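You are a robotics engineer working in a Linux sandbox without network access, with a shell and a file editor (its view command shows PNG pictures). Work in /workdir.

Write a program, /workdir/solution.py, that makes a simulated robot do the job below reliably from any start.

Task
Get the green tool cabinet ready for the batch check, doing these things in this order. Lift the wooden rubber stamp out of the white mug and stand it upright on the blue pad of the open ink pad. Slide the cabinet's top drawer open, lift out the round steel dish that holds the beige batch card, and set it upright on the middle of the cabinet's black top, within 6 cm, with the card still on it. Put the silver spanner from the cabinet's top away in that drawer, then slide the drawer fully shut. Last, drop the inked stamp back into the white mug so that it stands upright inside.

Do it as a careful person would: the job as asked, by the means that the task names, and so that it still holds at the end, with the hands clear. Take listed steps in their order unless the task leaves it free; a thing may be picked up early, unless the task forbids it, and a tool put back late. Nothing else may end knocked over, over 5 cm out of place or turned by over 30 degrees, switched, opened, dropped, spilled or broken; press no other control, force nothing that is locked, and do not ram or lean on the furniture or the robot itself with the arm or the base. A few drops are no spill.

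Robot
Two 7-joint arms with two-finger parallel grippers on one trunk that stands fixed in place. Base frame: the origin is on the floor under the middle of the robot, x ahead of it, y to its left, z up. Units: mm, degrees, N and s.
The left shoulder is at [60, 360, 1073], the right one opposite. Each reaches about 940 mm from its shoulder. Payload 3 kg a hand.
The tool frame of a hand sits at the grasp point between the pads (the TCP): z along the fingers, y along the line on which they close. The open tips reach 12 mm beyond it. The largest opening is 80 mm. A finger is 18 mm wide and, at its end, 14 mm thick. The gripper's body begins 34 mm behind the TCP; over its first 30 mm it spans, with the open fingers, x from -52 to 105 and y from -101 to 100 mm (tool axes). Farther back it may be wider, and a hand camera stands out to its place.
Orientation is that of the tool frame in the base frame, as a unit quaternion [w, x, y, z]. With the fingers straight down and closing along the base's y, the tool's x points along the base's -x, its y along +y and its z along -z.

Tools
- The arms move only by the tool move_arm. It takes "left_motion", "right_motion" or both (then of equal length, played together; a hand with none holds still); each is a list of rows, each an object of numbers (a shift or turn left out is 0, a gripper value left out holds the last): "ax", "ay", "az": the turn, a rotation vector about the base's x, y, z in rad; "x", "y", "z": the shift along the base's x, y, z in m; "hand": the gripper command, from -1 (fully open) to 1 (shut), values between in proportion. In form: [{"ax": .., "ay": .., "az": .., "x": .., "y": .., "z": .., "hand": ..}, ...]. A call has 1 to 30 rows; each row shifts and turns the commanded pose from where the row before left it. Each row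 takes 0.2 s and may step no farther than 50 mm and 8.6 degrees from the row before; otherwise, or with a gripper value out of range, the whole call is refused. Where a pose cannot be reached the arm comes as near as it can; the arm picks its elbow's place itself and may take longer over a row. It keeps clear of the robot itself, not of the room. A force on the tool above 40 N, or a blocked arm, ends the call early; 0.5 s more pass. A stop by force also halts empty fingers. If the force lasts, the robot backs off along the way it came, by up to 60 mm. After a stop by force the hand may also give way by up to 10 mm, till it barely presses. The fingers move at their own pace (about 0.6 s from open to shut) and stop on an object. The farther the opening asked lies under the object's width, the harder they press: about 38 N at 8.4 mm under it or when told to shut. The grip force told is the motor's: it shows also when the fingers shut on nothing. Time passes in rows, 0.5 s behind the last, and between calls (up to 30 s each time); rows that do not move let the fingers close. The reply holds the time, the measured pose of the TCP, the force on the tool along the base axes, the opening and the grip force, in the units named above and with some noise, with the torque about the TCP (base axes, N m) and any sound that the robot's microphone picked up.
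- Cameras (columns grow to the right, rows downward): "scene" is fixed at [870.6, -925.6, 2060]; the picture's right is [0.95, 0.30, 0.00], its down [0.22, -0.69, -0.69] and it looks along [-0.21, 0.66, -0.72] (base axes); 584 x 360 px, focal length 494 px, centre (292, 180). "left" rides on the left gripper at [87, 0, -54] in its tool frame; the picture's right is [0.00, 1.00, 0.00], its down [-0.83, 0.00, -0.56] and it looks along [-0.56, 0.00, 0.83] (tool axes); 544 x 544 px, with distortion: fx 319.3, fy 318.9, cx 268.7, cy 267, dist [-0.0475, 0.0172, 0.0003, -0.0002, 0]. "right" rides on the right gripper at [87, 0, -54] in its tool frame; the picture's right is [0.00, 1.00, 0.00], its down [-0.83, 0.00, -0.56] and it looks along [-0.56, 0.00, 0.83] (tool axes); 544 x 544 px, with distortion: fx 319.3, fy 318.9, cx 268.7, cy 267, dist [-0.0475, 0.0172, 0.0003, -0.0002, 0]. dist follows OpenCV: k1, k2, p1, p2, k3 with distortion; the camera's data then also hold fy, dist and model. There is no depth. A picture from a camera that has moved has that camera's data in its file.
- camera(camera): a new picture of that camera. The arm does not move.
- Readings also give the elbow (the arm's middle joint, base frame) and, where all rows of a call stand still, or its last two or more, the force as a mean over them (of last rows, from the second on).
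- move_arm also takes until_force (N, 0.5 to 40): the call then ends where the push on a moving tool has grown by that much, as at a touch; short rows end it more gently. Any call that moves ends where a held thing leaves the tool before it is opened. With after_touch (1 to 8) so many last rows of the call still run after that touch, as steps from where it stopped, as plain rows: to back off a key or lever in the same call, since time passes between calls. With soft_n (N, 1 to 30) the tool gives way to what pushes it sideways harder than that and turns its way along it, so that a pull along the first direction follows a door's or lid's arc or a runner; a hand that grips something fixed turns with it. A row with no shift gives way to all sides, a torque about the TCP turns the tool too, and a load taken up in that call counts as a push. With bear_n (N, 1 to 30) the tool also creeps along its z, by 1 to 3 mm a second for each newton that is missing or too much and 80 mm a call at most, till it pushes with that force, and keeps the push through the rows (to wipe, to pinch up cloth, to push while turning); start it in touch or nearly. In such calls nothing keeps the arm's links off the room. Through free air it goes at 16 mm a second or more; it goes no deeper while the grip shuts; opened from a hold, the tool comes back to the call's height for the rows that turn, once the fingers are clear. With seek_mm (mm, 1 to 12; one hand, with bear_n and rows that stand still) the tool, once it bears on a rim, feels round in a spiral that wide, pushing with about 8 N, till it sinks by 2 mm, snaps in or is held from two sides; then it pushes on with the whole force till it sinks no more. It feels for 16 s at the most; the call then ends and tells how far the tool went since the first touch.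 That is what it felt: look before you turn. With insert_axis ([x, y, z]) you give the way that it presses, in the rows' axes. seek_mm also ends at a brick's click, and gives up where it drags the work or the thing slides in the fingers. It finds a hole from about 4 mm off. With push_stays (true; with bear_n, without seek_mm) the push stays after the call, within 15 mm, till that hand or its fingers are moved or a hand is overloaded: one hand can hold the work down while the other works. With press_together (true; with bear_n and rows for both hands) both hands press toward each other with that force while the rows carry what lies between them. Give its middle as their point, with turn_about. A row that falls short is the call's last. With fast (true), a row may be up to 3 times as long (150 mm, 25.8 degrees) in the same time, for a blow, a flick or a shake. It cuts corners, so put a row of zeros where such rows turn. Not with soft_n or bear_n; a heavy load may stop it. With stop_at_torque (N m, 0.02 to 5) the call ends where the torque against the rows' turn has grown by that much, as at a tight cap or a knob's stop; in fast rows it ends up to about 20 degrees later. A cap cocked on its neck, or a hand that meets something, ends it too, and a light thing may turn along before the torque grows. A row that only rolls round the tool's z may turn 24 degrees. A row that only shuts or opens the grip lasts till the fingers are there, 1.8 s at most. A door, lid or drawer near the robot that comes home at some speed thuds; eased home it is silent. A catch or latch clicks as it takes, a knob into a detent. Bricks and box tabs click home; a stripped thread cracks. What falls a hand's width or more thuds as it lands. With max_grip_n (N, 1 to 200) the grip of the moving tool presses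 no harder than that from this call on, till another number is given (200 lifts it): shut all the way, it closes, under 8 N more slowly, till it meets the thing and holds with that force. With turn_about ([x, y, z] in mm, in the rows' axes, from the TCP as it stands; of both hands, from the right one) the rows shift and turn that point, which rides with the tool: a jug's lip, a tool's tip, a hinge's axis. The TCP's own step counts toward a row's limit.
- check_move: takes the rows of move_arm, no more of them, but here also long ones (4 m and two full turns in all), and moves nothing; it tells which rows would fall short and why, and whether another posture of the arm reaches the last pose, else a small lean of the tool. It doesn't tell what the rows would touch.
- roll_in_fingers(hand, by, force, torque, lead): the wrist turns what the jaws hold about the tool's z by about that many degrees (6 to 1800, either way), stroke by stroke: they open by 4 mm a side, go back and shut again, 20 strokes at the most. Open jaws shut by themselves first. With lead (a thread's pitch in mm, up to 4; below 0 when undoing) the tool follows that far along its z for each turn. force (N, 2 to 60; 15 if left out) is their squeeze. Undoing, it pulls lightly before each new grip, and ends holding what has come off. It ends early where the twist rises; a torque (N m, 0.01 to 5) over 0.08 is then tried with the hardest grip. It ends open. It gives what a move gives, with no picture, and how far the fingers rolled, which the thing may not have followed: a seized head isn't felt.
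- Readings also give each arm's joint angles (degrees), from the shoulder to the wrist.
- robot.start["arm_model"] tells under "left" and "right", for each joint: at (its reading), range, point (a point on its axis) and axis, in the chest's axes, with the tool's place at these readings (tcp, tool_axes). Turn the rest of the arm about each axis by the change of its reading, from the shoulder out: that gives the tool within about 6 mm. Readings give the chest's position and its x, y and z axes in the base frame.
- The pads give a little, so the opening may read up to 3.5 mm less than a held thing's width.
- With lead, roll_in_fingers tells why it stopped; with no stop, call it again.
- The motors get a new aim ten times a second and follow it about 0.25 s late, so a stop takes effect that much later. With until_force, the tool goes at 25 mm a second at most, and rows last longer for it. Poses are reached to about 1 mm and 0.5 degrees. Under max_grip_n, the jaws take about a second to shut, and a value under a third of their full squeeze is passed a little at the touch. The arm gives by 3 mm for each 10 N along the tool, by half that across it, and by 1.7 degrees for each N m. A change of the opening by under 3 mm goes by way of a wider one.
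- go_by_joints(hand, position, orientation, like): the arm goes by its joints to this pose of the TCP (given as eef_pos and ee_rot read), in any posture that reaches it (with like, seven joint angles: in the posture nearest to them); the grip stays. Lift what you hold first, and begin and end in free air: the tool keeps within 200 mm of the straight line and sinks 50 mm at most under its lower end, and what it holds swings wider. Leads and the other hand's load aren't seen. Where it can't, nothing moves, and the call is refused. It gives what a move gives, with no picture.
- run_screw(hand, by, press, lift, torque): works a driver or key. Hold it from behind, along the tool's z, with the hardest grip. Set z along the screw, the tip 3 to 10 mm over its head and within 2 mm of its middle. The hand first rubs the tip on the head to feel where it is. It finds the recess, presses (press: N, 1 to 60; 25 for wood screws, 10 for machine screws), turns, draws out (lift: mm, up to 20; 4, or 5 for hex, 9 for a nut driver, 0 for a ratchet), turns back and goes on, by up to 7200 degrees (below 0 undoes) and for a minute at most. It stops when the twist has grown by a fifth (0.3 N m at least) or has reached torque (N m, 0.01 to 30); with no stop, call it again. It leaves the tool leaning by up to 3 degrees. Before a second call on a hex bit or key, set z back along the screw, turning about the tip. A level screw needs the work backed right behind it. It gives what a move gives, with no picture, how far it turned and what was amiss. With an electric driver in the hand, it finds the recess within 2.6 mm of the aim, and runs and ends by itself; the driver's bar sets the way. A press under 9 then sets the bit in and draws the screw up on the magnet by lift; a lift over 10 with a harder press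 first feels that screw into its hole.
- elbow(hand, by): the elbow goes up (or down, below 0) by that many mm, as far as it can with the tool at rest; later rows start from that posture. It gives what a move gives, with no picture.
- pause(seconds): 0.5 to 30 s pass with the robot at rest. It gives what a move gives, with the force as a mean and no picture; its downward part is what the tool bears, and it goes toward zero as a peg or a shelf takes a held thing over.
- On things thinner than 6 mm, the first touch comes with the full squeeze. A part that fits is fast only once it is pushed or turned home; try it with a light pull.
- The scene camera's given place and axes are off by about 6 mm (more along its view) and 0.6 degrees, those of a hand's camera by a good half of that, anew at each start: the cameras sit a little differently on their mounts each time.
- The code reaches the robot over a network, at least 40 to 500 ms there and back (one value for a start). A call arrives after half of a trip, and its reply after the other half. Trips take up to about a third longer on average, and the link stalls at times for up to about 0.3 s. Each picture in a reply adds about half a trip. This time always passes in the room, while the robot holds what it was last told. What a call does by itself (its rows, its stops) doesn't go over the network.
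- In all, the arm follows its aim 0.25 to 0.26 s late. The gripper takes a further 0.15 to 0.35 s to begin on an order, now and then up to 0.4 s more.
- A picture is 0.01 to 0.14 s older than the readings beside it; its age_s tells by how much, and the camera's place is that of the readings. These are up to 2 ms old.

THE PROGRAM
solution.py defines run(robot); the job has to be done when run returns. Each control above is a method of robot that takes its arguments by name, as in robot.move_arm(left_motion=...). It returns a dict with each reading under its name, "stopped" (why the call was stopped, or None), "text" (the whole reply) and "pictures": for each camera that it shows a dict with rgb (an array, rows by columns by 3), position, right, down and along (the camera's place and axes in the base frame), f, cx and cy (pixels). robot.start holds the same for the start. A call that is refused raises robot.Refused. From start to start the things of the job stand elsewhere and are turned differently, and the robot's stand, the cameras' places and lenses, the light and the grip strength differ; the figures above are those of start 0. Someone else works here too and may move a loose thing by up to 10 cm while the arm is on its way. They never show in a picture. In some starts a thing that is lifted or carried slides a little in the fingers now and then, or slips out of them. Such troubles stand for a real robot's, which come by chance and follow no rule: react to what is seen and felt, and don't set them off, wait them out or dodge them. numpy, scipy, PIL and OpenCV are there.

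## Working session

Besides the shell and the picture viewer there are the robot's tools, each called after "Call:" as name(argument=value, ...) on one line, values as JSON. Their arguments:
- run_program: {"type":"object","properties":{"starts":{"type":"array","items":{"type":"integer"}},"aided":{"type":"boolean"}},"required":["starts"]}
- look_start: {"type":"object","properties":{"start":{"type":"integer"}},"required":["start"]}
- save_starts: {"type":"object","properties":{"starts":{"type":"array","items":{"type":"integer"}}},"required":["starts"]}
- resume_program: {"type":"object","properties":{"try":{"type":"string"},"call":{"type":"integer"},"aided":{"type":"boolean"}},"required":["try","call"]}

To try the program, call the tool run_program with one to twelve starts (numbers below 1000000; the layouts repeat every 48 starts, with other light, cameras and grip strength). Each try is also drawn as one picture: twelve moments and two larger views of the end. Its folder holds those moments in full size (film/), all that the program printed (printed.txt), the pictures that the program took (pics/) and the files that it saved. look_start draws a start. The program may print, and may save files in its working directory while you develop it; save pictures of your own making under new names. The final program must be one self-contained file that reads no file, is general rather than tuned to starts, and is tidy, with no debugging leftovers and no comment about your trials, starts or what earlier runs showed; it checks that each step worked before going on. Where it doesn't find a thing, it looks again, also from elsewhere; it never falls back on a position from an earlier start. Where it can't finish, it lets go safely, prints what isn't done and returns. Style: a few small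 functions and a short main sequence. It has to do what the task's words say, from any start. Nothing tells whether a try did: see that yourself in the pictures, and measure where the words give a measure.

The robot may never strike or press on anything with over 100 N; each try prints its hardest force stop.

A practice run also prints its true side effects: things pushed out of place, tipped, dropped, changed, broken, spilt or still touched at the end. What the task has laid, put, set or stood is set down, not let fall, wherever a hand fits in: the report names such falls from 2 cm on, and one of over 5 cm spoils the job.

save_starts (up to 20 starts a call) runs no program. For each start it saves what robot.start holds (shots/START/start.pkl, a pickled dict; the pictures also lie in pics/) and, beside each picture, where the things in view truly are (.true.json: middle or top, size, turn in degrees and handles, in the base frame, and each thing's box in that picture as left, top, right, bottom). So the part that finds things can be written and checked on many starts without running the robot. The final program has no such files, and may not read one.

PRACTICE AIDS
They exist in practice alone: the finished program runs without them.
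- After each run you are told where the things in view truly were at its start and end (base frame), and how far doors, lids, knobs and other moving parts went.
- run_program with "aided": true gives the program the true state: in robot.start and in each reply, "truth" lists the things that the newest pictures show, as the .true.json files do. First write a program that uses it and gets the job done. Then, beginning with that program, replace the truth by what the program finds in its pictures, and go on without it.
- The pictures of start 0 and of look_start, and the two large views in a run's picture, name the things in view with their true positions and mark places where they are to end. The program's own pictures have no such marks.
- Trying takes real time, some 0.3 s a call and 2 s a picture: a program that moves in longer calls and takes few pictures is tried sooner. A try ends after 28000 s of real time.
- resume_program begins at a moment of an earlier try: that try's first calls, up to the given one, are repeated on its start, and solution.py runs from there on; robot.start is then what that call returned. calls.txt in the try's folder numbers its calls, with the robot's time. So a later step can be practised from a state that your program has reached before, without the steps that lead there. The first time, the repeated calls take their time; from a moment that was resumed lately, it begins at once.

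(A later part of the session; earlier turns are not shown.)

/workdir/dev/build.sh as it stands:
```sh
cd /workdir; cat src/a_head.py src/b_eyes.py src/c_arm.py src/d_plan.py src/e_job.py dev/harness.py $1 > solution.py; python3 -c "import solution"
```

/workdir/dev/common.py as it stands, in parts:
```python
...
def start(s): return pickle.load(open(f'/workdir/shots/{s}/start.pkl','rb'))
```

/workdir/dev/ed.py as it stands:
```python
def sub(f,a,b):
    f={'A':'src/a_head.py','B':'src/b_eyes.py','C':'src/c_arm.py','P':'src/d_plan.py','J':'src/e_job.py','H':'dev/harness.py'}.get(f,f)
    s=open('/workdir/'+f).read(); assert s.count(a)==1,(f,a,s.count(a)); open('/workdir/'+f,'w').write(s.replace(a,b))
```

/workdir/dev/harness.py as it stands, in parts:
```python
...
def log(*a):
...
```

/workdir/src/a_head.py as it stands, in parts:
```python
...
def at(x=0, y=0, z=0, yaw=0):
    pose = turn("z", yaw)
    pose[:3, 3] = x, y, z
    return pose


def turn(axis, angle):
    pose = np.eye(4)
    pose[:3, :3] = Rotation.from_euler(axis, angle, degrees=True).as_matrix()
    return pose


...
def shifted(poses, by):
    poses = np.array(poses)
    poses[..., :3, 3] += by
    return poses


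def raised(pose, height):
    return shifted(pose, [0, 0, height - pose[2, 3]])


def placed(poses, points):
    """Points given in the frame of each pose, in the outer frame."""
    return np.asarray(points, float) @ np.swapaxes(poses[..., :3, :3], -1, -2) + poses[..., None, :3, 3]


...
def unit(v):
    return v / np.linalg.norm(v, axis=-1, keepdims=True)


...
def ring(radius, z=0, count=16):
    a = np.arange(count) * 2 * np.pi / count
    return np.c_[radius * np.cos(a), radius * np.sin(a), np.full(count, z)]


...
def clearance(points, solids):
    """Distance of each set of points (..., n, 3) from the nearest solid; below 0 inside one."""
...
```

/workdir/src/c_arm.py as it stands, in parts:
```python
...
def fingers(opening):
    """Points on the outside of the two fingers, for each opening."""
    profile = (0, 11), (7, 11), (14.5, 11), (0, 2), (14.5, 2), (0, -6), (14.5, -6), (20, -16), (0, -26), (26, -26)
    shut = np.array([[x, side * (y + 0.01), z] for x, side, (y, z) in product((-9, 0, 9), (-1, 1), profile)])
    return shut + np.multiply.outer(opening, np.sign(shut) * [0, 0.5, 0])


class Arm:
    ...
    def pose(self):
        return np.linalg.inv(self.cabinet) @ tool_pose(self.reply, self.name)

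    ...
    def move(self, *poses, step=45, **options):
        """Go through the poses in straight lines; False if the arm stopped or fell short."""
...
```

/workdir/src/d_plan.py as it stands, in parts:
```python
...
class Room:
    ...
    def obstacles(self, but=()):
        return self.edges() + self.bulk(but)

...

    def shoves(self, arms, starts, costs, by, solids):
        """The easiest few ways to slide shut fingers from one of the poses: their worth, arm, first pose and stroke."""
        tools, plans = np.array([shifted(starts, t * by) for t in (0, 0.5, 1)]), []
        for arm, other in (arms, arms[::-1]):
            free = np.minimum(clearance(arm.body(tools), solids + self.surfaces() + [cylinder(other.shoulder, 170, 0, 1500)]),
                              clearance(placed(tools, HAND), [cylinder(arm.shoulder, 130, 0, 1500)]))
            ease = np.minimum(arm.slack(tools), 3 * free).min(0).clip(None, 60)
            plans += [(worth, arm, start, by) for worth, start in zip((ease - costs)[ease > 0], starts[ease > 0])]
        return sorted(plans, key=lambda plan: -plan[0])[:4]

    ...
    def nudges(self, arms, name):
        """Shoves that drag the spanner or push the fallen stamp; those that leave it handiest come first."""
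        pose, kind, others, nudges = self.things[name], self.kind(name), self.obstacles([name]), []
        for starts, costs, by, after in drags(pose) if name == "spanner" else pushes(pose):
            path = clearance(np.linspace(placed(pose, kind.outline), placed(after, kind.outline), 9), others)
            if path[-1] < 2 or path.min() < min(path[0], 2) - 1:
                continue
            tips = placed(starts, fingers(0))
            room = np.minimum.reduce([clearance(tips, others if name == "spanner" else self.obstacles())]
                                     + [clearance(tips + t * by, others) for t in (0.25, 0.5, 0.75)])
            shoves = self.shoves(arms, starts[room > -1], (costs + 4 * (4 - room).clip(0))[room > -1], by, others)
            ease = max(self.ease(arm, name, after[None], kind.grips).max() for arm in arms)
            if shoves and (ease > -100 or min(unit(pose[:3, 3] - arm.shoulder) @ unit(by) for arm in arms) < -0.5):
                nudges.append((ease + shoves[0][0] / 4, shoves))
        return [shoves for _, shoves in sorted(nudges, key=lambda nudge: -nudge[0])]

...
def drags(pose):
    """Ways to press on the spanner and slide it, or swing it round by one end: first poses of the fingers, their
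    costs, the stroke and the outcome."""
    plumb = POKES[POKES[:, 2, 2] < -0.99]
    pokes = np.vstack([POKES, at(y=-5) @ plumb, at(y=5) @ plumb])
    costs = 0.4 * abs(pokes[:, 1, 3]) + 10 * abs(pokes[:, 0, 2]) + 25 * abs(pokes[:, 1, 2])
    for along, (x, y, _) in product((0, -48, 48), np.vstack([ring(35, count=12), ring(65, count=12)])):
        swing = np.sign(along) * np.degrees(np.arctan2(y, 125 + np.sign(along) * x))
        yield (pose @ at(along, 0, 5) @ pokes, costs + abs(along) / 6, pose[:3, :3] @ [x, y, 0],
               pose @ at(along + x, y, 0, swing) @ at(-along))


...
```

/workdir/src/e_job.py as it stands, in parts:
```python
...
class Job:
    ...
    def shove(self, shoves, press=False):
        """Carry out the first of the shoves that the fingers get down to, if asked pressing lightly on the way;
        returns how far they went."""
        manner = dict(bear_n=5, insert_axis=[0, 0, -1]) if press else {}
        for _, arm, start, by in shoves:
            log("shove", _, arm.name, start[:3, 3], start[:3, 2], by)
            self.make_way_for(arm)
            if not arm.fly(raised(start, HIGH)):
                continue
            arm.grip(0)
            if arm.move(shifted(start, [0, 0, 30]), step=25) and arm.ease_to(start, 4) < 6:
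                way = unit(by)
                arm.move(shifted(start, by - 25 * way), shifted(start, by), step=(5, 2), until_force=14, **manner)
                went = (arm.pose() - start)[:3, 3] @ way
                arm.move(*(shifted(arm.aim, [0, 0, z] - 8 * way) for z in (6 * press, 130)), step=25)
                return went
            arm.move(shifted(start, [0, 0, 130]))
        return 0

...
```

Call:
run_program(starts=[37,85,25,18,73], aided=true)

```text
start 37: the program ran to its end; ended at 427 s after 202 calls; force stops 0; side effects: none; picture: runs/062_start37/film.png
truly, at the start (base frame, mm): rubber stamp middle [719.0, -350.0, 1003.0], turned 0.0 degrees; ink pad top [838.0, 129.0, 974.0], turned 175.0 degrees; top tool cabinet drawer middle [719.0, -150.0, 872.0], slid to 0.0 (shut 0.0, open 375.0); tool cabinet top top [818.0, -150.0, 960.0], turned -90.0 degrees; spanner middle [714.0, -249.0, 964.0], turned -177.0 degrees; enamel mug middle [734.0, -350.0, 1000.0], turned 0.0 degrees
truly, at the end (base frame, mm): rubber stamp middle [721.0, -351.0, 1003.0], turned 8.0 degrees; ink pad top [838.0, 129.0, 974.0], turned 175.0 degrees; top tool cabinet drawer middle [719.0, -150.0, 872.0], slid to -0.0 (shut 0.0, open 375.0); steel parts dish middle [816.0, -147.0, 977.0], turned -178.0 degrees; tool cabinet top top [818.0, -150.0, 960.0], turned -90.0 degrees; enamel mug middle [734.0, -350.0, 1000.0], turned 0.0 degrees
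truly, parts that move: top tool cabinet drawer slides from 0 (shut) to 375 (open) mm: 0 at the start, 0 to 364.3 on the way, -0 at the end; second tool cabinet drawer slides from 0 (shut) to 375 (open) mm: 0 at the start, 0 to 0 on the way, 0 at the end; third tool cabinet drawer slides from 0 (shut) to 375 (open) mm: 0 at the start, 0 to 0 on the way, 0 at the end; fourth tool cabinet drawer slides from 0 (shut) to 375 (open) mm: 0 at the start, 0 to 0 on the way, 0 at the end

start 85: the program ran to its end; ended at 386 s after 176 calls; force stops 0; side effects: none; picture: runs/062_start85/film.png
truly, at the start (base frame, mm): rubber stamp middle [719.0, -350.0, 1003.0], turned 0.0 degrees; ink pad top [838.0, 129.0, 974.0], turned 175.0 degrees; top tool cabinet drawer middle [719.0, -150.0, 872.0], slid to 0.0 (shut 0.0, open 375.0); tool cabinet top top [818.0, -150.0, 960.0], turned -90.0 degrees; spanner middle [714.0, -249.0, 964.0], turned -177.0 degrees; enamel mug middle [734.0, -350.0, 1000.0], turned 0.0 degrees
truly, at the end (base frame, mm): rubber stamp middle [719.0, -350.0, 1003.0], turned -1.0 degrees; ink pad top [838.0, 129.0, 974.0], turned 175.0 degrees; top tool cabinet drawer middle [719.0, -150.0, 872.0], slid to -0.0 (shut 0.0, open 375.0); steel parts dish middle [819.0, -149.0, 977.0], turned -176.0 degrees; tool cabinet top top [818.0, -150.0, 960.0], turned -90.0 degrees; enamel mug middle [734.0, -353.0, 1000.0], turned -1.0 degrees
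truly, parts that move: top tool cabinet drawer slides from 0 (shut) to 375 (open) mm: 0 at the start, 0 to 361.1 on the way, -0 at the end; second tool cabinet drawer slides from 0 (shut) to 375 (open) mm: 0 at the start, 0 to 0 on the way, 0 at the end; third tool cabinet drawer slides from 0 (shut) to 375 (open) mm: 0 at the start, 0 to 0 on the way, 0 at the end; fourth tool cabinet drawer slides from 0 (shut) to 375 (open) mm: 0 at the start, 0 to 0 on the way, 0 at the end

start 25: the program ran to its end; ended at 395 s after 182 calls; force stops 0; side effects: none; picture: runs/062_start25/film.png
truly, at the start (base frame, mm): rubber stamp middle [720.0, -300.0, 1003.0], turned 0.0 degrees; ink pad top [890.0, 102.0, 974.0], turned 73.0 degrees; top tool cabinet drawer middle [719.0, -100.0, 872.0], slid to 0.0 (shut 0.0, open 375.0); tool cabinet top top [818.0, -100.0, 960.0], turned -90.0 degrees; spanner middle [616.0, -170.0, 964.0], turned -83.0 degrees; enamel mug middle [735.0, -300.0, 1000.0], turned 0.0 degrees
truly, at the end (base frame, mm): rubber stamp middle [717.0, -301.0, 1003.0], turned -1.0 degrees; ink pad top [890.0, 102.0, 974.0], turned 73.0 degrees; top tool cabinet drawer middle [719.0, -100.0, 872.0], slid to -0.0 (shut 0.0, open 375.0); steel parts dish middle [816.0, -102.0, 977.0], turned 180.0 degrees; tool cabinet top top [818.0, -100.0, 960.0], turned -90.0 degrees; enamel mug middle [735.0, -300.0, 1000.0], turned 0.0 degrees
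truly, parts that move: top tool cabinet drawer slides from 0 (shut) to 375 (open) mm: 0 at the start, 0 to 364.8 on the way, -0 at the end; second tool cabinet drawer slides from 0 (shut) to 375 (open) mm: 0 at the start, 0 to 0 on the way, 0 at the end; third tool cabinet drawer slides from 0 (shut) to 375 (open) mm: 0 at the start, 0 to 0 on the way, 0 at the end; fourth tool cabinet drawer slides from 0 (shut) to 375 (open) mm: 0 at the start, 0 to 0 on the way, 0 at the end

start 18: the program ran to its end; ended at 474 s after 237 calls; force stops 0; side effects: none; picture: runs/062_start18/film.png
truly, at the start (base frame, mm): rubber stamp middle [747.0, -200.0, 1003.0], turned 0.0 degrees; ink pad top [817.0, 153.0, 974.0], turned -79.0 degrees; top tool cabinet drawer middle [769.0, 0.0, 872.0], slid to 0.0 (shut 0.0, open 375.0); tool cabinet top top [868.0, 0.0, 960.0], turned -90.0 degrees; spanner middle [667.0, -30.0, 964.0], turned 90.0 degrees; enamel mug middle [762.0, -200.0, 1000.0], turned 0.0 degrees
truly, at the end (base frame, mm): rubber stamp middle [729.0, -201.0, 1003.0], turned -1.0 degrees; ink pad top [818.0, 153.0, 974.0], turned -79.0 degrees; top tool cabinet drawer middle [769.0, 0.0, 872.0], slid to -0.0 (shut 0.0, open 375.0); steel parts dish middle [866.0, -4.0, 977.0], turned -83.0 degrees; tool cabinet top top [868.0, 0.0, 960.0], turned -90.0 degrees; enamel mug middle [748.0, -201.0, 1000.0], turned 1.0 degrees; rubber mallet middle [420.0, -778.0, 929.0], turned 85.0 degrees
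truly, parts that move: top tool cabinet drawer slides from 0 (shut) to 375 (open) mm: 0 at the start, 0 to 366.4 on the way, -0 at the end; second tool cabinet drawer slides from 0 (shut) to 375 (open) mm: 0 at the start, 0 to 0 on the way, 0 at the end; third tool cabinet drawer slides from 0 (shut) to 375 (open) mm: 0 at the start, 0 to 0 on the way, 0 at the end; fourth tool cabinet drawer slides from 0 (shut) to 375 (open) mm: 0 at the start, 0 to 0 on the way, 0 at the end

start 73: the program ran to its end; ended at 400 s after 184 calls; force stops 1, the hardest at 40 N; side effects: none; picture: runs/062_start73/film.png
truly, at the start (base frame, mm): rubber stamp middle [720.0, -300.0, 1003.0], turned 0.0 degrees; ink pad top [890.0, 102.0, 974.0], turned 73.0 degrees; top tool cabinet drawer middle [719.0, -100.0, 872.0], slid to 0.0 (shut 0.0, open 375.0); tool cabinet top top [818.0, -100.0, 960.0], turned -90.0 degrees; spanner middle [616.0, -170.0, 964.0], turned -83.0 degrees; enamel mug middle [735.0, -300.0, 1000.0], turned 0.0 degrees
truly, at the end (base frame, mm): rubber stamp middle [721.0, -299.0, 1003.0], turned -2.0 degrees; ink pad top [890.0, 102.0, 974.0], turned 73.0 degrees; top tool cabinet drawer middle [719.0, -100.0, 872.0], slid to -0.0 (shut 0.0, open 375.0); steel parts dish middle [818.0, -102.0, 977.0], turned 142.0 degrees; tool cabinet top top [818.0, -100.0, 960.0], turned -90.0 degrees; enamel mug middle [735.0, -300.0, 1000.0], turned 0.0 degrees
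truly, parts that move: top tool cabinet drawer slides from 0 (shut) to 375 (open) mm: 0 at the start, 0 to 362.4 on the way, -0 at the end; second tool cabinet drawer slides from 0 (shut) to 375 (open) mm: 0 at the start, 0 to 0 on the way, 0 at the end; third tool cabinet drawer slides from 0 (shut) to 375 (open) mm: 0 at the start, 0 to 0 on the way, 0 at the end; fourth tool cabinet drawer slides from 0 (shut) to 375 (open) mm: 0 at the start, 0 to 0 on the way, 0 at the end
```

```bash
cd /workdir && for s in 37 85 25 18 73; do echo "== $s"; grep -E "^plan|^shove|passed its" runs/062_start$s/log.txt | cut -c1-220; done
```

```text
== 37
plan stamp -5.5 right True knob
plan relay stamp 30.8 right knob
plan stamp 26.8 left True knob
shove 53.26498603820801 left [-356.5    0.   914. ] [ 0.  0. -1.] [-209.5    0.     0. ]
plan dish 30.8 right True False
plan spanner -inf None True None
shove 50.0 right [-151.4  -96.4  978. ] [ 0. -0. -1.] [-1.9 34.9  0. ]
plan spanner -8.8 left True False
shove 4.2699327468872035 right [-56.  -73.7 978. ] [ 0. -0. -1.] [-17.1 -30.5   0. ]
plan spanner -3.8 right True False
shove 52.0 right [-167.   -99.7  978. ] [ 0. -0. -1.] [17.1 30.5  0. ]
plan spanner -8.3 left True False
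shove 7.067834854125973 right [-56.3 -70.7 978. ] [ 0. -0. -1.] [-17.5 -30.3   0. ]
plan spanner -5.2 right True False
shove 52.0 right [-166.8  -99.9  978. ] [ 0. -0. -1.] [16.8 30.7  0. ]
plan spanner -11.3 left True False
shove 39.71496224123615 left [-655.9   80.   921.3] [ 0.4  0.  -0.9] [388.9   0.    0. ]
plan stamp -5.6 right True knob
plan relay stamp 26.8 left knob
plan stamp 30.8 right True knob
== 85
plan stamp -5.9 right True knob
plan relay stamp 30.8 right knob
plan stamp 26.8 left True knob
shove 52.083011627197266 left [-356.1    0.   914. ] [ 0.  0. -1.] [-209.9    0.     0. ]
plan dish 30.8 right True False
plan spanner -inf None True None
shove 50.0 right [-151.2  -95.9  978. ] [ 0. -0. -1.] [-1.8 35.   0. ]
plan spanner -9.2 left True False
shove 4.737319946289059 right [-56.7 -69.4 978. ] [ 0. -0. -1.] [-17.4 -30.4   0. ]
plan spanner 0.3 right True False
shove 42.219804893800415 left [-654.5   80.   921.3] [ 0.4  0.  -0.9] [387.5   0.    0. ]
plan stamp -5.7 right True knob
plan relay stamp 26.8 left knob
plan stamp 30.8 right True knob
== 25
plan stamp -49.6 left True knob
plan relay stamp 27.2 right knob
plan stamp 22.8 left True knob
shove 48.24565887451172 left [-354.8    0.   914. ] [ 0.  0. -1.] [-211.2    0.     0. ]
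plan dish 30.8 right True False
plan spanner -32.0 left True False
shove 60.0 right [-201.4  -69.7  978. ] [ 0. -0. -1.] [ 20.9 -28.1   0. ]
plan spanner 24.9 left True False
plan spanner 30.8 left True False
shove 34.3089621559501 left [-654.9   40.   921.3] [ 0.4  0.  -0.9] [387.9   0.    0. ]
plan stamp -48.8 left True knob
plan relay stamp 22.2 left knob
plan stamp 30.8 right True knob
== 18
plan stamp 3.5 left True knob
plan relay stamp 30.8 right knob
plan stamp 26.8 left True knob
shove 49.959309296315155 left [-355.8    0.   914. ] [ 0.  0. -1.] [-210.2    0.     0. ]
plan dish 29.2 right True False
plan spanner -33.2 left True False
shove 60.0 right [-197.2  -25.4  978. ] [-0.  0. -1.] [ 17.7 -30.2   0. ]
plan spanner 30.8 left True False
shove 56.0 left [-656.6  -80.   921.3] [ 0.4  0.  -0.9] [389.6   0.    0. ]
plan stamp 3.5 left True knob
plan relay stamp 28.8 left knob
plan stamp 28.8 right True knob
plan stamp -199.7 right False L
shove -26.228108191596007 right [-108.8  -43.1  973. ] [ 0. -0. -1.] [ 23.6 -57.3   0. ]
plan stamp -235.1 right False knob
plan relay stamp -40.4 right knob
plan stamp 28.4 left False knob
plan stamp 30.8 right True knob
== 73
plan stamp -49.6 left True knob
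plan relay stamp 27.2 right knob
#18 40.0 R move 23 3 [ -91.9   61.6 1046.9] F [ 0 -1  0] w 16.4 q [22 37  5 68 -2 74 27] stopped in row 17 (right hand): the force on the tool passed its limit at 40 N (the readings are from after the stop); the commande
plan stamp 22.8 left True knob
shove 53.26241111755371 left [-356.5    0.   914. ] [ 0.  0. -1.] [-209.5    0.     0. ]
plan dish 30.8 right True False
plan spanner -32.2 left True False
shove 60.0 right [-201.9  -70.4  978. ] [ 0. -0. -1.] [ 20.9 -28.1   0. ]
plan spanner 23.4 left True False
shove 32.926590135922424 left [-654.    40.   921.3] [ 0.4  0.  -0.9] [387.   0.   0.]
plan stamp -49.5 left True knob
plan relay stamp 20.8 left knob
plan stamp 30.8 right True knob
plan stamp 30.8 right True knob
```

```bash
cd /workdir && sed -n 1,60p runs/062_start73/log.txt | cut -c1-330
```

```text
#1 3.6 L go_b 0  [-315.4  661.  1349.9] F [1 0 1] w 80.0 q [-25  -9   0  87   0 102   0]
#2 5.6 R go_b 0  [-260.3    0.2 1369.7] F [0 1 0] w 80.1 q [12  2 19 73 -5 98 29]
#3 camera right
cabinet [ 817.6 -101.4] -0.12 rough [813.2 -96. ]
#4 7.5 R go_b 0  [-260.5   -0.1 1370.6] F [ 0  0 -1] w 80.1 q [35  3 -6 72 -4 98 28]
#5 camera right
   see mug! 0.54 [ -98 -201  960] y0 err [-0.1 -1.9  0. ]
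   see pad! 0.82 [ 70 201 974] y73 err [-2.2 -2.8 -0. ]
   see spanner! 0.90 [-202  -70  960] y-83 err [-0.5 -1.5 -0. ]
   see stamp! 0.91 [ -97 -201  964] y0 err [-0.2 -2.5  0. ]
plan stamp -49.6 left True knob
plan relay stamp 27.2 right knob
#6 15.9 R move 1  [-260.3    0.  1370.4] F [ 0  0 -1] w 37.7 q [35  3 -6 72 -4 98 28]
#7 18.4 R go_b 0  [ -97.3 -200.3 1220.7] F [-1 -1  1] w 37.7 q [ 6 21 -1 68  0 91  5]
#8 20.2 R move 2  [ -98.  -201.3 1138.3] F [0 0 0] w 37.7 q [ 6 19 -1 83  0 78  5]
#9 camera right
   see mug 0.64 [ -98 -199  960] y0 err [-0.4 -0.4  0. ]
   see stamp! 1.16 [ -96 -199  964] y0 err [ 0.9 -0.1  0. ]
#10 22.8 R move 5  [ -95.5 -200.  1056.9] F [-1  0  1] w 37.7 q [ 6 21 -1 92  0 67  5]
#11 26.0 R move 9 4 [ -97.6 -197.  1032.4] F [-1  0  0] w 37.7 q [ 6 22 -1 95  1 63  5]
#12 28.1 R move 1  [ -97.4 -197.  1032.7] F [ 0 -1  2] w 29.9 q [ 6 22 -1 94  1 64  5]
#13 30.2 R move 7  [ -96.3 -199.5 1120.9] F [0 0 0] w 29.9 q [ 6 20 -1 84  1 76  5]
#14 camera right
   held stamp! 0.96 [ -96 -200 1052] y0 err [-0.   0.  -0.1]
   see mug 0.54 [ -98 -199  960] y64 err [-0.4 -0.2  0. ]
#15 33.7 R move 9  [ -89.4   57.3 1123. ] F [-1 -1 -1] w 29.9 q [22 39  5 54 -2 87 26]
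#16 camera right
   held stamp! 0.96 [ -90   59 1054] y0 err [-0.2  0.9 -0.3]
#17 35.6 R move 2  [ -90.6   57.7 1122.7] F [ 0 -1  0] w 29.9 q [22 38  5 55 -2 86 27]
#18 40.0 R move 23 3 [ -91.9   61.6 1046.9] F [ 0 -1  0] w 16.4 q [22 37  5 68 -2 74 27] stopped in row 17 (right hand): the force on the tool passed its limit at 40 N (the readings are from after the stop); the commanded pose is now the measured one
early 17.752018719377663
#19 40.9 R move 1  [ -91.6   61.7 1043.2] F [ 1 -1  0] w 35.8 q [22 37  5 68 -2 74 27]
#20 42.4 R move 3  [ -92.1   61.1 1096.8] F [-1  0  0] w 35.8 q [23 37  5 61 -2 82 26]
#21 43.7 R move 3  [-115.5   51.1 1215.1] F [1 1 0] w 35.8 q [ 23  38   5  42  -2 100  26]
      off [ 1.6  1.7 -4.9] lean 1
#22 45.8 R go_b 0  [-322.3   61.7 1369.9] F [0 0 1] w 35.8 q [31 -1  8 77 -5 98 38]
#23 camera right
   see mug 0.74 [ -98 -201  960] y1 err [-0. -2.  0.]
   see pad 0.90 [ 70 201 974] y73 err [-1.7 -2.5 -0. ]
   see spanner 0.95 [-202  -71  960] y-83 err [-0.2 -1.9 -0. ]
   see stamp! 0.90 [-92  60 960] y0 err [-1.4 -1.9  0. ]
plan stamp 22.8 left True knob
#24 50.5 R go_b 0  [-322.1 -462.9 1349.7] F [1 0 0] w 35.8 q [-26  -9   0  87   0 102   0]
#25 52.0 L move 1  [-323.8  663.6 1350. ] F [0 0 1] w 38.5 q [-25  -9   0  87   0 102   0]
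#26 54.7 L go_b 0  [ -92.8  111.2 1219.8] F [0 1 1] w 38.5 q [  9  32  18  60  20  76 -68]
#27 55.8 L move 2  [ -92.7  112.4 1142.7] F [0 0 0] w 38.5 q [  8  30  19  74  22  65 -73]
#28 camera left
   see mug 0.37 [ -97 -198  960] y-9 err [1.2 0.9 0. ]
   see spanner 0.80 [-204  -73  960] y-82 err [-2.2 -3.7 -0. ]
   see stamp! 1.04 [-94  63 960] y0 err [-2.8  0.5  0. ]
#29 59.3 L move 7  [ -92.3   61.5 1053.9] F [0 0 0] w 38.5 q [ 12  37  20  76  21  55 -73]
#30 61.8 L move 9 4 [ -94.3   60.3 1030.1] F [-1  0  0] w 38.5 q [ 12  38  20  78  20  53 -74]
#31 63.1 L move 1  [ -94.4   60.2 1030.2] F [0 0 0] w 29.8 q [ 12  38  20  78  20  53 -74]
#32 65.2 L move 7  [ -95.    60.8 1124.5] F [ 0 -1  0] w 29.8 q [ 12  35  20  69  19  64 -69]
#33 camera left
   held stamp! 0.93 [ -98   64 1055] y0 err [-3.1  2.2  0.5]
   see spanner 0.74 [-204  -73  960] y-82 err [-2.9 -4.3 -0. ] WRONG true [-201  -69  960] y-82 tilt 1
#34 69.5 L move 12  [  -9.7  123.4 1139.2] F [ 0 -1  0] w 29.8 q [31 34 -8 72  0 42  8]
#35 camera left
   held stamp! 0.95 [ -13  123 1070] y72 err [-1.2 -0.1  0.7]
```

```bash
cd /workdir && awk '/^plan spanner -inf/{f=1} f' runs/062_start37/log.txt | grep -E "^plan|^shove|see spanner|see dish|see mug|move +[0-9]+ 14" | cut -c1-220 | head -60
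```

```text
plan spanner -inf None True None
shove 50.0 right [-151.4  -96.4  978. ] [ 0. -0. -1.] [-1.9 34.9  0. ]
#88 181.5 R move 15 14 [-152.7  -62.6  978.2] F [ 0 -1  4] w 0.0 q [ 20  18  -7 108   3  54  39]
   see dish 0.73 [ -2   3 960] y2 err [-0.7 -0.5 -0. ]
   see mug 0.66 [ -98 -201  960] y0 err [ 0.8 -1.1 -0. ]
   see spanner! 0.87 [-104  -69  960] y-179 err [ 0.4 -0.3 -0. ]
plan spanner -8.8 left True False
shove 4.2699327468872035 right [-56.  -73.7 978. ] [ 0. -0. -1.] [-17.1 -30.5   0. ]
#97 200.8 R move 16 14 [ -71.4 -103.   978.8] F [0 1 5] w 0.0 q [10 30 -1 90  1 60 68]
   see dish 0.71 [ -1   3 960] y2 err [ 0.6 -0.8 -0. ]
   see mug 0.66 [ -97 -201  960] y0 err [ 1.3 -1.4 -0. ]
   see spanner! 0.87 [-119  -99  960] y-179 err [ 1.3 -0.1 -0. ]
plan spanner -3.8 right True False
shove 52.0 right [-167.   -99.7  978. ] [ 0. -0. -1.] [17.1 30.5  0. ]
#106 219.8 R move 15 14 [-150.4  -69.5  978.2] F [ 0 -2  4] w 0.0 q [ 20  18  -7 108   3  54  40]
   see dish 0.71 [ -2   3 960] y2 err [-0.3 -0.5 -0. ]
   see mug 0.66 [ -98 -201  960] y0 err [ 1.  -1.1 -0. ]
   see spanner! 0.86 [-104  -71  960] y-179 err [ 1.1  0.1 -0. ]
plan spanner -8.3 left True False
shove 7.067834854125973 right [-56.3 -70.7 978. ] [ 0. -0. -1.] [-17.5 -30.3   0. ]
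#115 239.7 R move 15 14 [ -72.8 -100.5  978.7] F [1 2 5] w 0.0 q [10 30 -1 90  1 60 69]
   see dish 0.72 [ -1   3 960] y2 err [ 0.5 -0.4 -0. ]
   see mug 0.67 [ -97 -201  960] y0 err [ 1.5 -1.3 -0. ]
   see spanner! 0.88 [-119  -99  960] y-178 err [ 0.5  0.1 -0. ]
plan spanner -5.2 right True False
shove 52.0 right [-166.8  -99.9  978. ] [ 0. -0. -1.] [16.8 30.7  0. ]
#124 260.4 R move 16 14 [-151.6  -70.4  978.1] F [ 0 -1  5] w 0.0 q [ 19  18  -7 109   2  53  40]
   see dish 0.71 [ -2   3 960] y2 err [-0.2 -0.7 -0. ]
   see mug 0.67 [ -98 -201  960] y0 err [ 1.  -1.1 -0. ]
   see spanner! 0.87 [-105  -74  960] y-179 err [ 0.4  0.2 -0. ]
plan spanner -11.3 left True False
   see spanner! 0.94 [-108  -72  960] y-178 err [-2.2  1.5 -0. ]
   see spanner! 0.65 [-407   -1  852] y0 err [-1.  -0.7 -0. ]
shove 39.71496224123615 left [-655.9   80.   921.3] [ 0.4  0.  -0.9] [388.9   0.    0. ]
#152 327.4 L move 30 14 [-506.6   80.2  920.5] F [-4 -2  0] w 0.0 q [ 72   3 -10 142 -40  30 -84]
#153 334.0 L move 30 14 [-355.    80.9  921. ] F [-3  1  0] w 0.0 q [  66   15  -18  128  -28   26 -107]
#154 339.5 L move 26 14 [-276.4   80.7  921. ] F [-1  0  0] w 0.0 q [  57   23  -14  117  -22   27 -118] heard: click stopped in row 24 (left hand): touch
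   see dish! 0.73 [ -2   3 960] y2 err [-0.3 -0.3 -0. ]
   see mug! 0.69 [ -98 -201  960] y0 err [ 0.8 -1.1 -0. ]
plan stamp -5.6 right True knob
plan relay stamp 26.8 left knob
   see dish 0.66 [ -1   4 960] y2 err [ 0.8  0.7 -0. ]
   see dish 0.64 [ -1   4 960] y2 err [ 0.7  0.6 -0. ]
plan stamp 30.8 right True knob
   see mug! 0.75 [ -98 -200  960] y0 err [ 0.3 -0.2 -0. ]
   see mug 0.51 [ -99 -200  960] y65 err [-0.7 -0.2 -0. ]
   see mug 0.61 [ -99 -200  960] y0 err [-0.4  0.  -0. ]
   see dish! 0.74 [ -2   3 960] y2 err [-0.4  0.2 -0. ]
   see mug! 0.65 [ -98 -201  960] y0 err [ 0.9 -0.9 -0. ]
```

```bash
cd /workdir && cat dev/nudge_offline.py && cat > /tmp/e.py <<'EOF'
import sys; sys.path.insert(0,'dev')
from ed import sub
sub('A','''def raised(pose, height):''','''def slid(poses, stroke):
    """The poses after a level stroke: a shift along x and y, and a turn on the spot."""
    poses = shifted(poses, stroke * [1, 1, 0])
    poses[..., :3, :3] = turn("z", stroke[2])[:3, :3] @ poses[..., :3, :3]
    return poses


def raised(pose, height):''')
sub('P','''    def shoves(self, arms, starts, costs, by, solids):''','''    def shoves(self, arms, starts, costs, stroke, solids):''')
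sub('P','''np.array([shifted(starts, t * by) for t in (0, 0.5, 1)]), []''','''np.array([slid(starts, t * stroke) for t in (0, 0.5, 1)]), []''')
sub('P','''plans += [(worth, arm, start, by) for''','''plans += [(worth, arm, start, stroke) for''')
sub('P','''        for starts, costs, by, after in drags(pose)''','''        for starts, costs, stroke, after in drags(pose)''')
sub('P','''            tips = placed(starts, fingers(0))
            room = np.minimum.reduce([clearance(tips, others if name == "spanner" else self.obstacles())]
                                     + [clearance(tips + t * by, others) for t in (0.25, 0.5, 0.75)])
            shoves = self.shoves(arms, starts[room > -1], (costs + 4 * (4 - room).clip(0))[room > -1], by, others)
''','''            tips = placed(np.array([slid(starts, t * stroke) for t in (0, 0.25, 0.5, 0.75)]), fingers(0))
            room = np.minimum(clearance(tips, others).min(0), clearance(tips[0], others if name == "spanner" else self.obstacles()))
            shoves = self.shoves(arms, starts[room > -1], (costs + 4 * (4 - room).clip(0))[room > -1], stroke, others)
''')
sub('P','''min(unit(pose[:3, 3] - arm.shoulder) @ unit(by) for arm in arms) < -0.5''','''min(unit(pose[:3, 3] - arm.shoulder)[:2] @ unit(stroke[:2]) for arm in arms) < -0.5''')
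sub('P','''    """Ways to press on the spanner and slide it, or swing it round by one end: first poses of the fingers, their
    costs, the stroke and the outcome."""''','''    """Ways to press on the spanner and slide it: first poses of the fingers, their costs, the stroke and the outcome."""''')
sub('P','''    for along, (x, y, _) in product((0, -48, 48), np.vstack([ring(35, count=12), ring(65, count=12)])):
        swing = np.sign(along) * np.degrees(np.arctan2(y, 125 + np.sign(along) * x))
        yield (pose @ at(along, 0, 5) @ pokes, costs + abs(along) / 6, pose[:3, :3] @ [x, y, 0],
               pose @ at(along + x, y, 0, swing) @ at(-along))
''','''    for along, (x, y, yaw) in product((0, -48, 48), np.vstack([ring(35, 0, 12), ring(65, 0, 12), ring(35, -30, 8), ring(35, 30, 8)])):
        yield (pose @ at(along, 0, 5) @ pokes, costs + abs(along) / 6 + abs(yaw) / 4, np.r_[pose[:2, :2] @ [x, y], yaw],
               pose @ at(along + x, y, 0, yaw) @ at(-along))
''')
sub('J','''        for _, arm, start, by in shoves:
            log("shove", _, arm.name, start[:3, 3], start[:3, 2], by)''','''        for _, arm, start, stroke in shoves:
            log("shove", _, arm.name, start[:3, 3], start[:3, 2], stroke)''')
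sub('J','''                way = unit(by)
                arm.move(shifted(start, by - 25 * way), shifted(start, by), step=(5, 2), until_force=14, **manner)
''','''                way, most = unit(stroke * [1, 1, 0]), 1 - 25 / np.hypot(*stroke[:2])
                arm.move(slid(start, most * stroke), slid(start, stroke), step=(5, 2), until_force=14, **manner)
''')
EOF
python /tmp/e.py && sh dev/build.sh && time python dev/nudge_offline.py
```

```text
import sys,pickle,glob,time,numpy as np
sys.path.insert(0,'.')
import solution as S
from types import SimpleNamespace as NS
np.set_printoptions(precision=1,suppress=True,linewidth=200)
def setup(run,shot):
    start=pickle.load(open(f'runs/{run}/shot000.pkl','rb')); st=pickle.load(open(f'runs/{run}/shot{shot:03d}.pkl','rb'))['state']
    room=S.Room(); room.things=dict(st['things']); room.drawer=st['drawer']
    arms=[S.Arm(NS(start=start),n,st['cabinet']) for n in ('left','right')]
    return room,arms
import re
for run in ['061_start37','061_start85','056_start85','056_start37','053_start553','047_start546','026_start85','025_start60','051_start47','048_start25','033_start43','033_start5','027_start19']:
    L=open(f'runs/{run}/log.txt').read().split('\n')
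    for i,l in enumerate(L):
        if l.startswith('shove') and re.match(r'plan (stamp|spanner)',L[i-1]):
            name=L[i-1].split()[1]
            nxt=[k for k in L[i:] if re.match(r'#\d+ camera',k)][0]
            room,arms=setup(run,int(nxt.split()[0][1:]))
            t=time.time(); N=room.nudges(arms,name)
            print(run,name,S.show(room.things[name]),'old',re.sub(' +',' ',l[l.rindex('['):]),len(N),'%.1fs'%(time.time()-t),[(np.round(p[0][3]).astype(int).tolist()[:2],round(p[0][0]),np.round(p[0][2][:2,3]).tolist(),np.round(p[0][2][:2,2],1).tolist()) for p in N[:3]])
            break
061_start37 spanner [-103  -99  960] y-177 old [-17.5 -30.3 0. ] 33 0.9s [([23, 26], 25, [-151.0, -101.0], [0.0, -0.0]), ([-26, 23], 25, [-151.0, -101.0], [0.0, -0.0]), ([-2, 35], 24, [-151.0, -101.0], [0.0, -0.0])]
061_start85 spanner [-103  -98  960] y-177 old [-17.5 -30.3 0. ] 34 0.9s [([-26, 23], 25, [-151.0, -100.0], [0.0, -0.0]), ([-2, 35], 24, [-151.0, -100.0], [0.0, -0.0]), ([23, 26], 25, [-151.0, -100.0], [0.0, -0.0])]
056_start85 spanner [-103  -98  960] y-177 old [ 52. -30. 0.] 36 0.9s [([-26, 23], 25, [-151.0, -101.0], [0.0, -0.0]), ([-2, 35], 24, [-151.0, -101.0], [0.0, -0.0]), ([23, 26], 25, [-151.0, -101.0], [0.0, -0.0])]
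056_start37 spanner [-103  -98  960] y-176 old [-17.5 -30.3 0. ] 34 1.0s [([23, 26], 25, [-151.0, -101.0], [0.0, -0.0]), ([-26, 23], 25, [-151.0, -101.0], [0.0, -0.0]), ([-2, 35], 24, [-151.0, -101.0], [0.0, -0.0])]
053_start553 spanner [-202  -68  960] y-83 old [-61.6 -7.2 0. ] 34 0.9s [([28, 21], 60, [-202.0, -68.0], [0.0, 0.0]), ([26, 60], 60, [-202.0, -68.0], [0.0, 0.0]), ([21, -28], 59, [-202.0, -68.0], [0.0, -0.0])]
047_start546 spanner [-200  -29  960] y89 old [62. -0.3 0. ] 45 1.1s [([17, -30], 60, [-200.0, -29.0], [-0.0, 0.0]), ([30, -18], 60, [-200.0, -29.0], [-0.0, 0.0]), ([35, 0], 60, [-200.0, -29.0], [-0.0, 0.0])]
026_start85 spanner [-103  -99  960] y-177 old [-3.1 61.9 0. ] 33 0.9s [([23, 26], 25, [-151.0, -101.0], [0.0, -0.0]), ([-26, 23], 25, [-151.0, -101.0], [0.0, -0.0]), ([-2, 35], 24, [-151.0, -101.0], [0.0, -0.0])]
025_start60 spanner [-199  -41  960] y-82 old [61.5 7.8 0. ] 40 1.1s [([21, -28], 60, [-199.0, -41.0], [0.0, -0.0]), ([32, -14], 60, [-199.0, -41.0], [0.0, -0.0]), ([35, 4], 60, [-199.0, -41.0], [0.0, -0.0])]
051_start47 stamp [-29 -75 976] y16 t89 old [-59.4 -17.7 0. ] 3 0.5s [([60, -14], 3, [-98.0, -84.0], [-0.0, -0.0]), ([-59, -18], 2, [30.0, -87.0], [0.0, -0.0]), ([45, -43], 8, [-77.0, -49.0], [-0.0, -0.0])]
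048_start25 stamp [-209 -197  976] y58 t89 old [ 29.3 -54.6 0. ] 2 0.3s [([29, -55], -7, [-214.0, -158.0], [0.7, -0.0]), ([-2, -62], -24, [-209.0, -154.0], [0.7, -0.0])]
033_start43 stamp [ 68 181 976] y65 t89 old [-50.8 -35.6 0. ] 9 2.6s [([-5, 62], -37, [98.0, 116.0], [0.6, -0.3]), ([-26, -56], -12, [90.0, 230.0], [0.6, -0.3]), ([5, -62], -38, [62.0, 226.0], [0.6, -0.3])]
033_start5 stamp [  45 -313  995] y-160 t108 old [-61. 11. 0.] 1 0.8s [([-61, 11], -45, [125.0, -314.0], [0.5, 0.5])]
027_start19 stamp [ 107 -107  976] y82 t89 old [-57.2 -23.9 0. ] 11 2.6s [([-38, -49], -49, [185.0, -87.0], [0.6, -0.4]), ([-8, -61], -5, [168.0, -70.0], [0.6, -0.4]), ([57, 24], -42, [80.0, -108.0], [0.7, 0.3])]
real	0m15.253s
user	0m15.136s
sys	0m0.238s
```

Call:
run_program(starts=[37,85,12,29,47], aided=true)

```text
start 37: the program ran to its end; ended at 359 s after 175 calls; force stops 0; side effects: none; picture: runs/063_start37/film.png
truly, at the start (base frame, mm): rubber stamp middle [719.0, -350.0, 1003.0], turned 0.0 degrees; ink pad top [838.0, 129.0, 974.0], turned 175.0 degrees; top tool cabinet drawer middle [719.0, -150.0, 872.0], slid to 0.0 (shut 0.0, open 375.0); tool cabinet top top [818.0, -150.0, 960.0], turned -90.0 degrees; spanner middle [714.0, -249.0, 964.0], turned -177.0 degrees; enamel mug middle [734.0, -350.0, 1000.0], turned 0.0 degrees
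truly, at the end (base frame, mm): rubber stamp middle [717.0, -349.0, 1003.0], turned 6.0 degrees; ink pad top [838.0, 129.0, 974.0], turned 175.0 degrees; top tool cabinet drawer middle [719.0, -150.0, 872.0], slid to -0.0 (shut 0.0, open 375.0); steel parts dish middle [818.0, -147.0, 977.0], turned -178.0 degrees; tool cabinet top top [818.0, -150.0, 960.0], turned -90.0 degrees; enamel mug middle [734.0, -351.0, 1000.0], turned 0.0 degrees
truly, parts that move: top tool cabinet drawer slides from 0 (shut) to 375 (open) mm: 0 at the start, 0 to 365.4 on the way, -0 at the end; second tool cabinet drawer slides from 0 (shut) to 375 (open) mm: 0 at the start, 0 to 0 on the way, 0 at the end; third tool cabinet drawer slides from 0 (shut) to 375 (open) mm: 0 at the start, 0 to 0 on the way, 0 at the end; fourth tool cabinet drawer slides from 0 (shut) to 375 (open) mm: 0 at the start, 0 to 0 on the way, 0 at the end

start 85: the program ran to its end; ended at 356 s after 167 calls; force stops 0; side effects: none; picture: runs/063_start85/film.png
truly, at the start (base frame, mm): rubber stamp middle [719.0, -350.0, 1003.0], turned 0.0 degrees; ink pad top [838.0, 129.0, 974.0], turned 175.0 degrees; top tool cabinet drawer middle [719.0, -150.0, 872.0], slid to 0.0 (shut 0.0, open 375.0); tool cabinet top top [818.0, -150.0, 960.0], turned -90.0 degrees; spanner middle [714.0, -249.0, 964.0], turned -177.0 degrees; enamel mug middle [734.0, -350.0, 1000.0], turned 0.0 degrees
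truly, at the end (base frame, mm): rubber stamp middle [718.0, -351.0, 1003.0], turned 0.0 degrees; ink pad top [838.0, 129.0, 974.0], turned 175.0 degrees; top tool cabinet drawer middle [719.0, -150.0, 872.0], slid to -0.0 (shut 0.0, open 375.0); steel parts dish middle [819.0, -150.0, 977.0], turned -176.0 degrees; tool cabinet top top [818.0, -150.0, 960.0], turned -90.0 degrees; enamel mug middle [734.0, -351.0, 1000.0], turned 0.0 degrees
truly, parts that move: top tool cabinet drawer slides from 0 (shut) to 375 (open) mm: 0 at the start, 0 to 360.6 on the way, -0 at the end; second tool cabinet drawer slides from 0 (shut) to 375 (open) mm: 0 at the start, 0 to 0 on the way, 0 at the end; third tool cabinet drawer slides from 0 (shut) to 375 (open) mm: 0 at the start, 0 to 0 on the way, 0 at the end; fourth tool cabinet drawer slides from 0 (shut) to 375 (open) mm: 0 at the start, 0 to 0 on the way, 0 at the end

start 12: the program ran to its end; ended at 525 s after 225 calls; force stops 0; side effects: none; picture: runs/063_start12/film.png
truly, at the start (base frame, mm): rubber stamp middle [800.0, -164.0, 1003.0], turned 0.0 degrees; ink pad top [854.0, 156.0, 974.0], turned 93.0 degrees; top tool cabinet drawer middle [769.0, 0.0, 872.0], slid to 0.0 (shut 0.0, open 375.0); tool cabinet top top [868.0, 0.0, 960.0], turned -90.0 degrees; spanner middle [673.0, -42.0, 964.0], turned -82.0 degrees; enamel mug middle [815.0, -164.0, 1000.0], turned 0.0 degrees
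truly, at the end (base frame, mm): rubber stamp middle [798.0, -161.0, 1003.0], turned -1.0 degrees; ink pad top [854.0, 156.0, 974.0], turned 93.0 degrees; top tool cabinet drawer middle [769.0, 0.0, 872.0], slid to -0.0 (shut 0.0, open 375.0); steel parts dish middle [870.0, 2.0, 977.0], turned -103.0 degrees; tool cabinet top top [868.0, 0.0, 960.0], turned -90.0 degrees; enamel mug middle [815.0, -162.0, 1000.0], turned 0.0 degrees; rubber mallet middle [420.0, -778.0, 929.0], turned 85.0 degrees
truly, parts that move: top tool cabinet drawer slides from 0 (shut) to 375 (open) mm: 0 at the start, 0 to 363.9 on the way, -0 at the end; second tool cabinet drawer slides from 0 (shut) to 375 (open) mm: 0 at the start, 0 to 0 on the way, 0 at the end; third tool cabinet drawer slides from 0 (shut) to 375 (open) mm: 0 at the start, 0 to 0 on the way, 0 at the end; fourth tool cabinet drawer slides from 0 (shut) to 375 (open) mm: 0 at the start, 0 to 0 on the way, 0 at the end

start 29: the program ran to its end; ended at 261 s after 132 calls; force stops 0; side effects: none; picture: runs/063_start29/film.png
truly, at the start (base frame, mm): rubber stamp middle [686.0, 375.0, 1003.0], turned 45.0 degrees; ink pad top [624.0, 750.0, 974.0], turned 74.0 degrees; top tool cabinet drawer middle [544.0, 473.0, 872.0], slid to 0.0 (shut 0.0, open 375.0); tool cabinet top top [614.0, 543.0, 960.0], turned -45.0 degrees; spanner middle [550.0, 365.0, 964.0], turned 115.0 degrees; enamel mug middle [697.0, 385.0, 1000.0], turned 45.0 degrees
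truly, at the end (base frame, mm): rubber stamp middle [684.0, 377.0, 1003.0], turned 40.0 degrees; ink pad top [624.0, 750.0, 974.0], turned 74.0 degrees; top tool cabinet drawer middle [544.0, 473.0, 872.0], slid to -0.0 (shut 0.0, open 375.0); steel parts dish middle [614.0, 548.0, 977.0], turned -14.0 degrees; tool cabinet top top [614.0, 543.0, 960.0], turned -45.0 degrees; enamel mug middle [697.0, 385.0, 1000.0], turned 45.0 degrees; batch card middle [614.0, 547.0, 974.0], turned -14.0 degrees; ink pad middle [589.0, 760.0, 968.0], turned 74.0 degrees
truly, parts that move: top tool cabinet drawer slides from 0 (shut) to 375 (open) mm: 0 at the start, 0 to 181.3 on the way, -0 at the end; second tool cabinet drawer slides from 0 (shut) to 375 (open) mm: 0 at the start, 0 to 0 on the way, 0 at the end; third tool cabinet drawer slides from 0 (shut) to 375 (open) mm: 0 at the start, 0 to 0 on the way, 0 at the end; fourth tool cabinet drawer slides from 0 (shut) to 375 (open) mm: 0 at the start, 0 to 0 on the way, 0 at the end

start 47: the program ran to its end; ended at 294 s after 139 calls; force stops 0; side effects: none; picture: runs/063_start47/film.png
truly, at the start (base frame, mm): rubber stamp middle [733.0, 450.0, 1003.0], turned 45.0 degrees; ink pad top [454.0, 728.0, 974.0], turned -113.0 degrees; top tool cabinet drawer middle [544.0, 544.0, 872.0], slid to 0.0 (shut 0.0, open 375.0); tool cabinet top top [614.0, 614.0, 960.0], turned -45.0 degrees; spanner middle [557.0, 456.0, 964.0], turned -2.0 degrees; enamel mug middle [743.0, 460.0, 1000.0], turned 45.0 degrees; ink pad middle [487.0, 714.0, 968.0], turned -113.0 degrees
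truly, at the end (base frame, mm): rubber stamp middle [730.0, 447.0, 1003.0], turned 45.0 degrees; ink pad top [454.0, 728.0, 974.0], turned -113.0 degrees; top tool cabinet drawer middle [544.0, 544.0, 872.0], slid to -0.0 (shut 0.0, open 375.0); steel parts dish middle [613.0, 616.0, 977.0], turned -32.0 degrees; tool cabinet top top [614.0, 614.0, 960.0], turned -45.0 degrees; enamel mug middle [743.0, 460.0, 1000.0], turned 45.0 degrees; batch card middle [613.0, 616.0, 974.0], turned -32.0 degrees; ink pad middle [487.0, 714.0, 968.0], turned -113.0 degrees; green sole unit middle [423.0, -635.0, 921.0], turned 135.0 degrees
truly, parts that move: top tool cabinet drawer slides from 0 (shut) to 375 (open) mm: 0 at the start, 0 to 216.8 on the way, -0 at the end; second tool cabinet drawer slides from 0 (shut) to 375 (open) mm: 0 at the start, 0 to 0 on the way, 0 at the end; third tool cabinet drawer slides from 0 (shut) to 375 (open) mm: 0 at the start, 0 to 0 on the way, 0 at the end; fourth tool cabinet drawer slides from 0 (shut) to 375 (open) mm: 0 at the start, 0 to 0 on the way, 0 at the end
```

```bash
cd /workdir && for s in 37 85 12 29 47; do echo "== $s"; grep -E "^plan (relay )?spanner|^shove|passed its|see spanner!" runs/063_start$s/log.txt | cut -c1-160; done
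```

```text
== 37
   see spanner! 0.82 [-103  -99  960] y-176 err [ 0.2 -0.1 -0. ]
shove 50.31229591369629 left [-355.5    0.   914. ] [ 0.  0. -1.] [-210.5    0.     0. ]
plan spanner -inf None True None
shove 25.33588614335349 right [-150.9 -101.8  978. ] [ 0. -0. -1.] [ 23.4  26.  -30. ]
   see spanner! 0.86 [-86 -82 960] y168 err [-2.6  2.6 -0. ]
plan spanner -8.3 left True False
shove 43.0 right [-132.9  -72.1  978. ] [ 0. -0. -1.] [-34.3   6.9   0. ]
   see spanner! 0.88 [-117  -79  960] y168 err [ 0.6 -0.3 -0. ]
plan spanner 18.8 right True False
   see spanner! 0.88 [-115  -78  960] y168 err [ 1.8  0.3 -0. ]
   see spanner! 0.76 [-403   -1  852] y-59 err [-0.9 -1.3  0. ]
shove 39.22051503559322 left [-657.    80.   921.3] [ 0.4  0.  -0.9] [390.   0.   0.]
== 85
   see spanner! 0.83 [-104  -98  960] y-177 err [ 2.3 -0.  -0. ]
shove 53.561885833740234 left [-356.6    0.   914. ] [ 0.  0. -1.] [-209.4    0.     0. ]
plan spanner -inf None True None
shove 24.191181150545447 right [-151.9 -100.5  978. ] [ 0. -0. -1.] [ -1.8  35.  -30. ]
   see spanner! 0.87 [-106  -78  960] y167 err [ 3.8  0.3 -0. ]
plan spanner 13.4 right True False
   see spanner! 0.95 [-111  -77  960] y167 err [-1.2  1.4 -0. ]
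   see spanner! 0.82 [-403    2  852] y0 err [ 1.4 -0.7 -0. ]
shove 42.77198577701097 left [-654.8   80.   921.3] [ 0.4  0.  -0.9] [387.8   0.    0. ]
== 12
   see spanner! 0.85 [-194  -43  960] y-82 err [ 2.5 -1.  -0. ]
shove 52.44836235046387 left [-356.9  -40.   914. ] [ 0.  0. -1.] [-209.1    0.     0. ]
plan spanner 5.1 left True False
shove 60.0 right [-194.5  -42.8  978. ] [ 0. -0. -1.] [ 21.3 -27.8   0. ]
   see spanner! 0.77 [-173  -69  960] y-82 err [ 2.7 -1.  -0. ]
plan spanner 30.8 left True False
   see spanner! 0.95 [-178  -67  960] y-82 err [-2.   0.8 -0. ]
   see spanner! 0.95 [-404    0  852] y0 err [-0.6 -1.  -0.5]
shove 56.0 right [-657.9   80.   921.3] [ 0.4  0.  -0.9] [390.9   0.    0. ]
== 29
   see spanner! 0.92 [-170  -81  960] y69 err [ 2.1 -0.8  0. ]
shove 6.02838134765625 right [-251.1  -66.3  885. ] [ 0.5  0.  -0.9] [-60   0   0]
shove 23.588287353515625 right [-289.9  -66.6  888. ] [ 0.  0. -1.] [-60   0   0]
plan spanner -42.0 left True False
   see spanner! 0.90 [-173  -81  960] y69 err [-1.  -0.9  0. ]
   see spanner! 0.79 [-305 -163  852] y121 err [ 0.9 -0.4  0. ]
shove 58.0 right [-462.6  -40.   921.3] [ 0.4  0.  -0.9] [195.6   0.    0. ]
== 47
   see spanner! 0.89 [-152  -72  960] y-47 err [-0.6 -0.8 -0. ]
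shove 52.88521428757758 right [-354.4 -120.   914. ] [ 0.  0. -1.] [-63.1   0.    0. ]
plan spanner 11.6 left True False
   see spanner! 0.49 [-152  -72  960] y-47 err [-1.  -0.3 -0. ]
   see spanner! 0.79 [-330  -79  852] y0 err [ 0.1 -0.9 -0. ]
shove 49.42619776714537 right [-508.2 -200.   921.3] [ 0.4  0.  -0.9] [241.2   0.    0. ]
```

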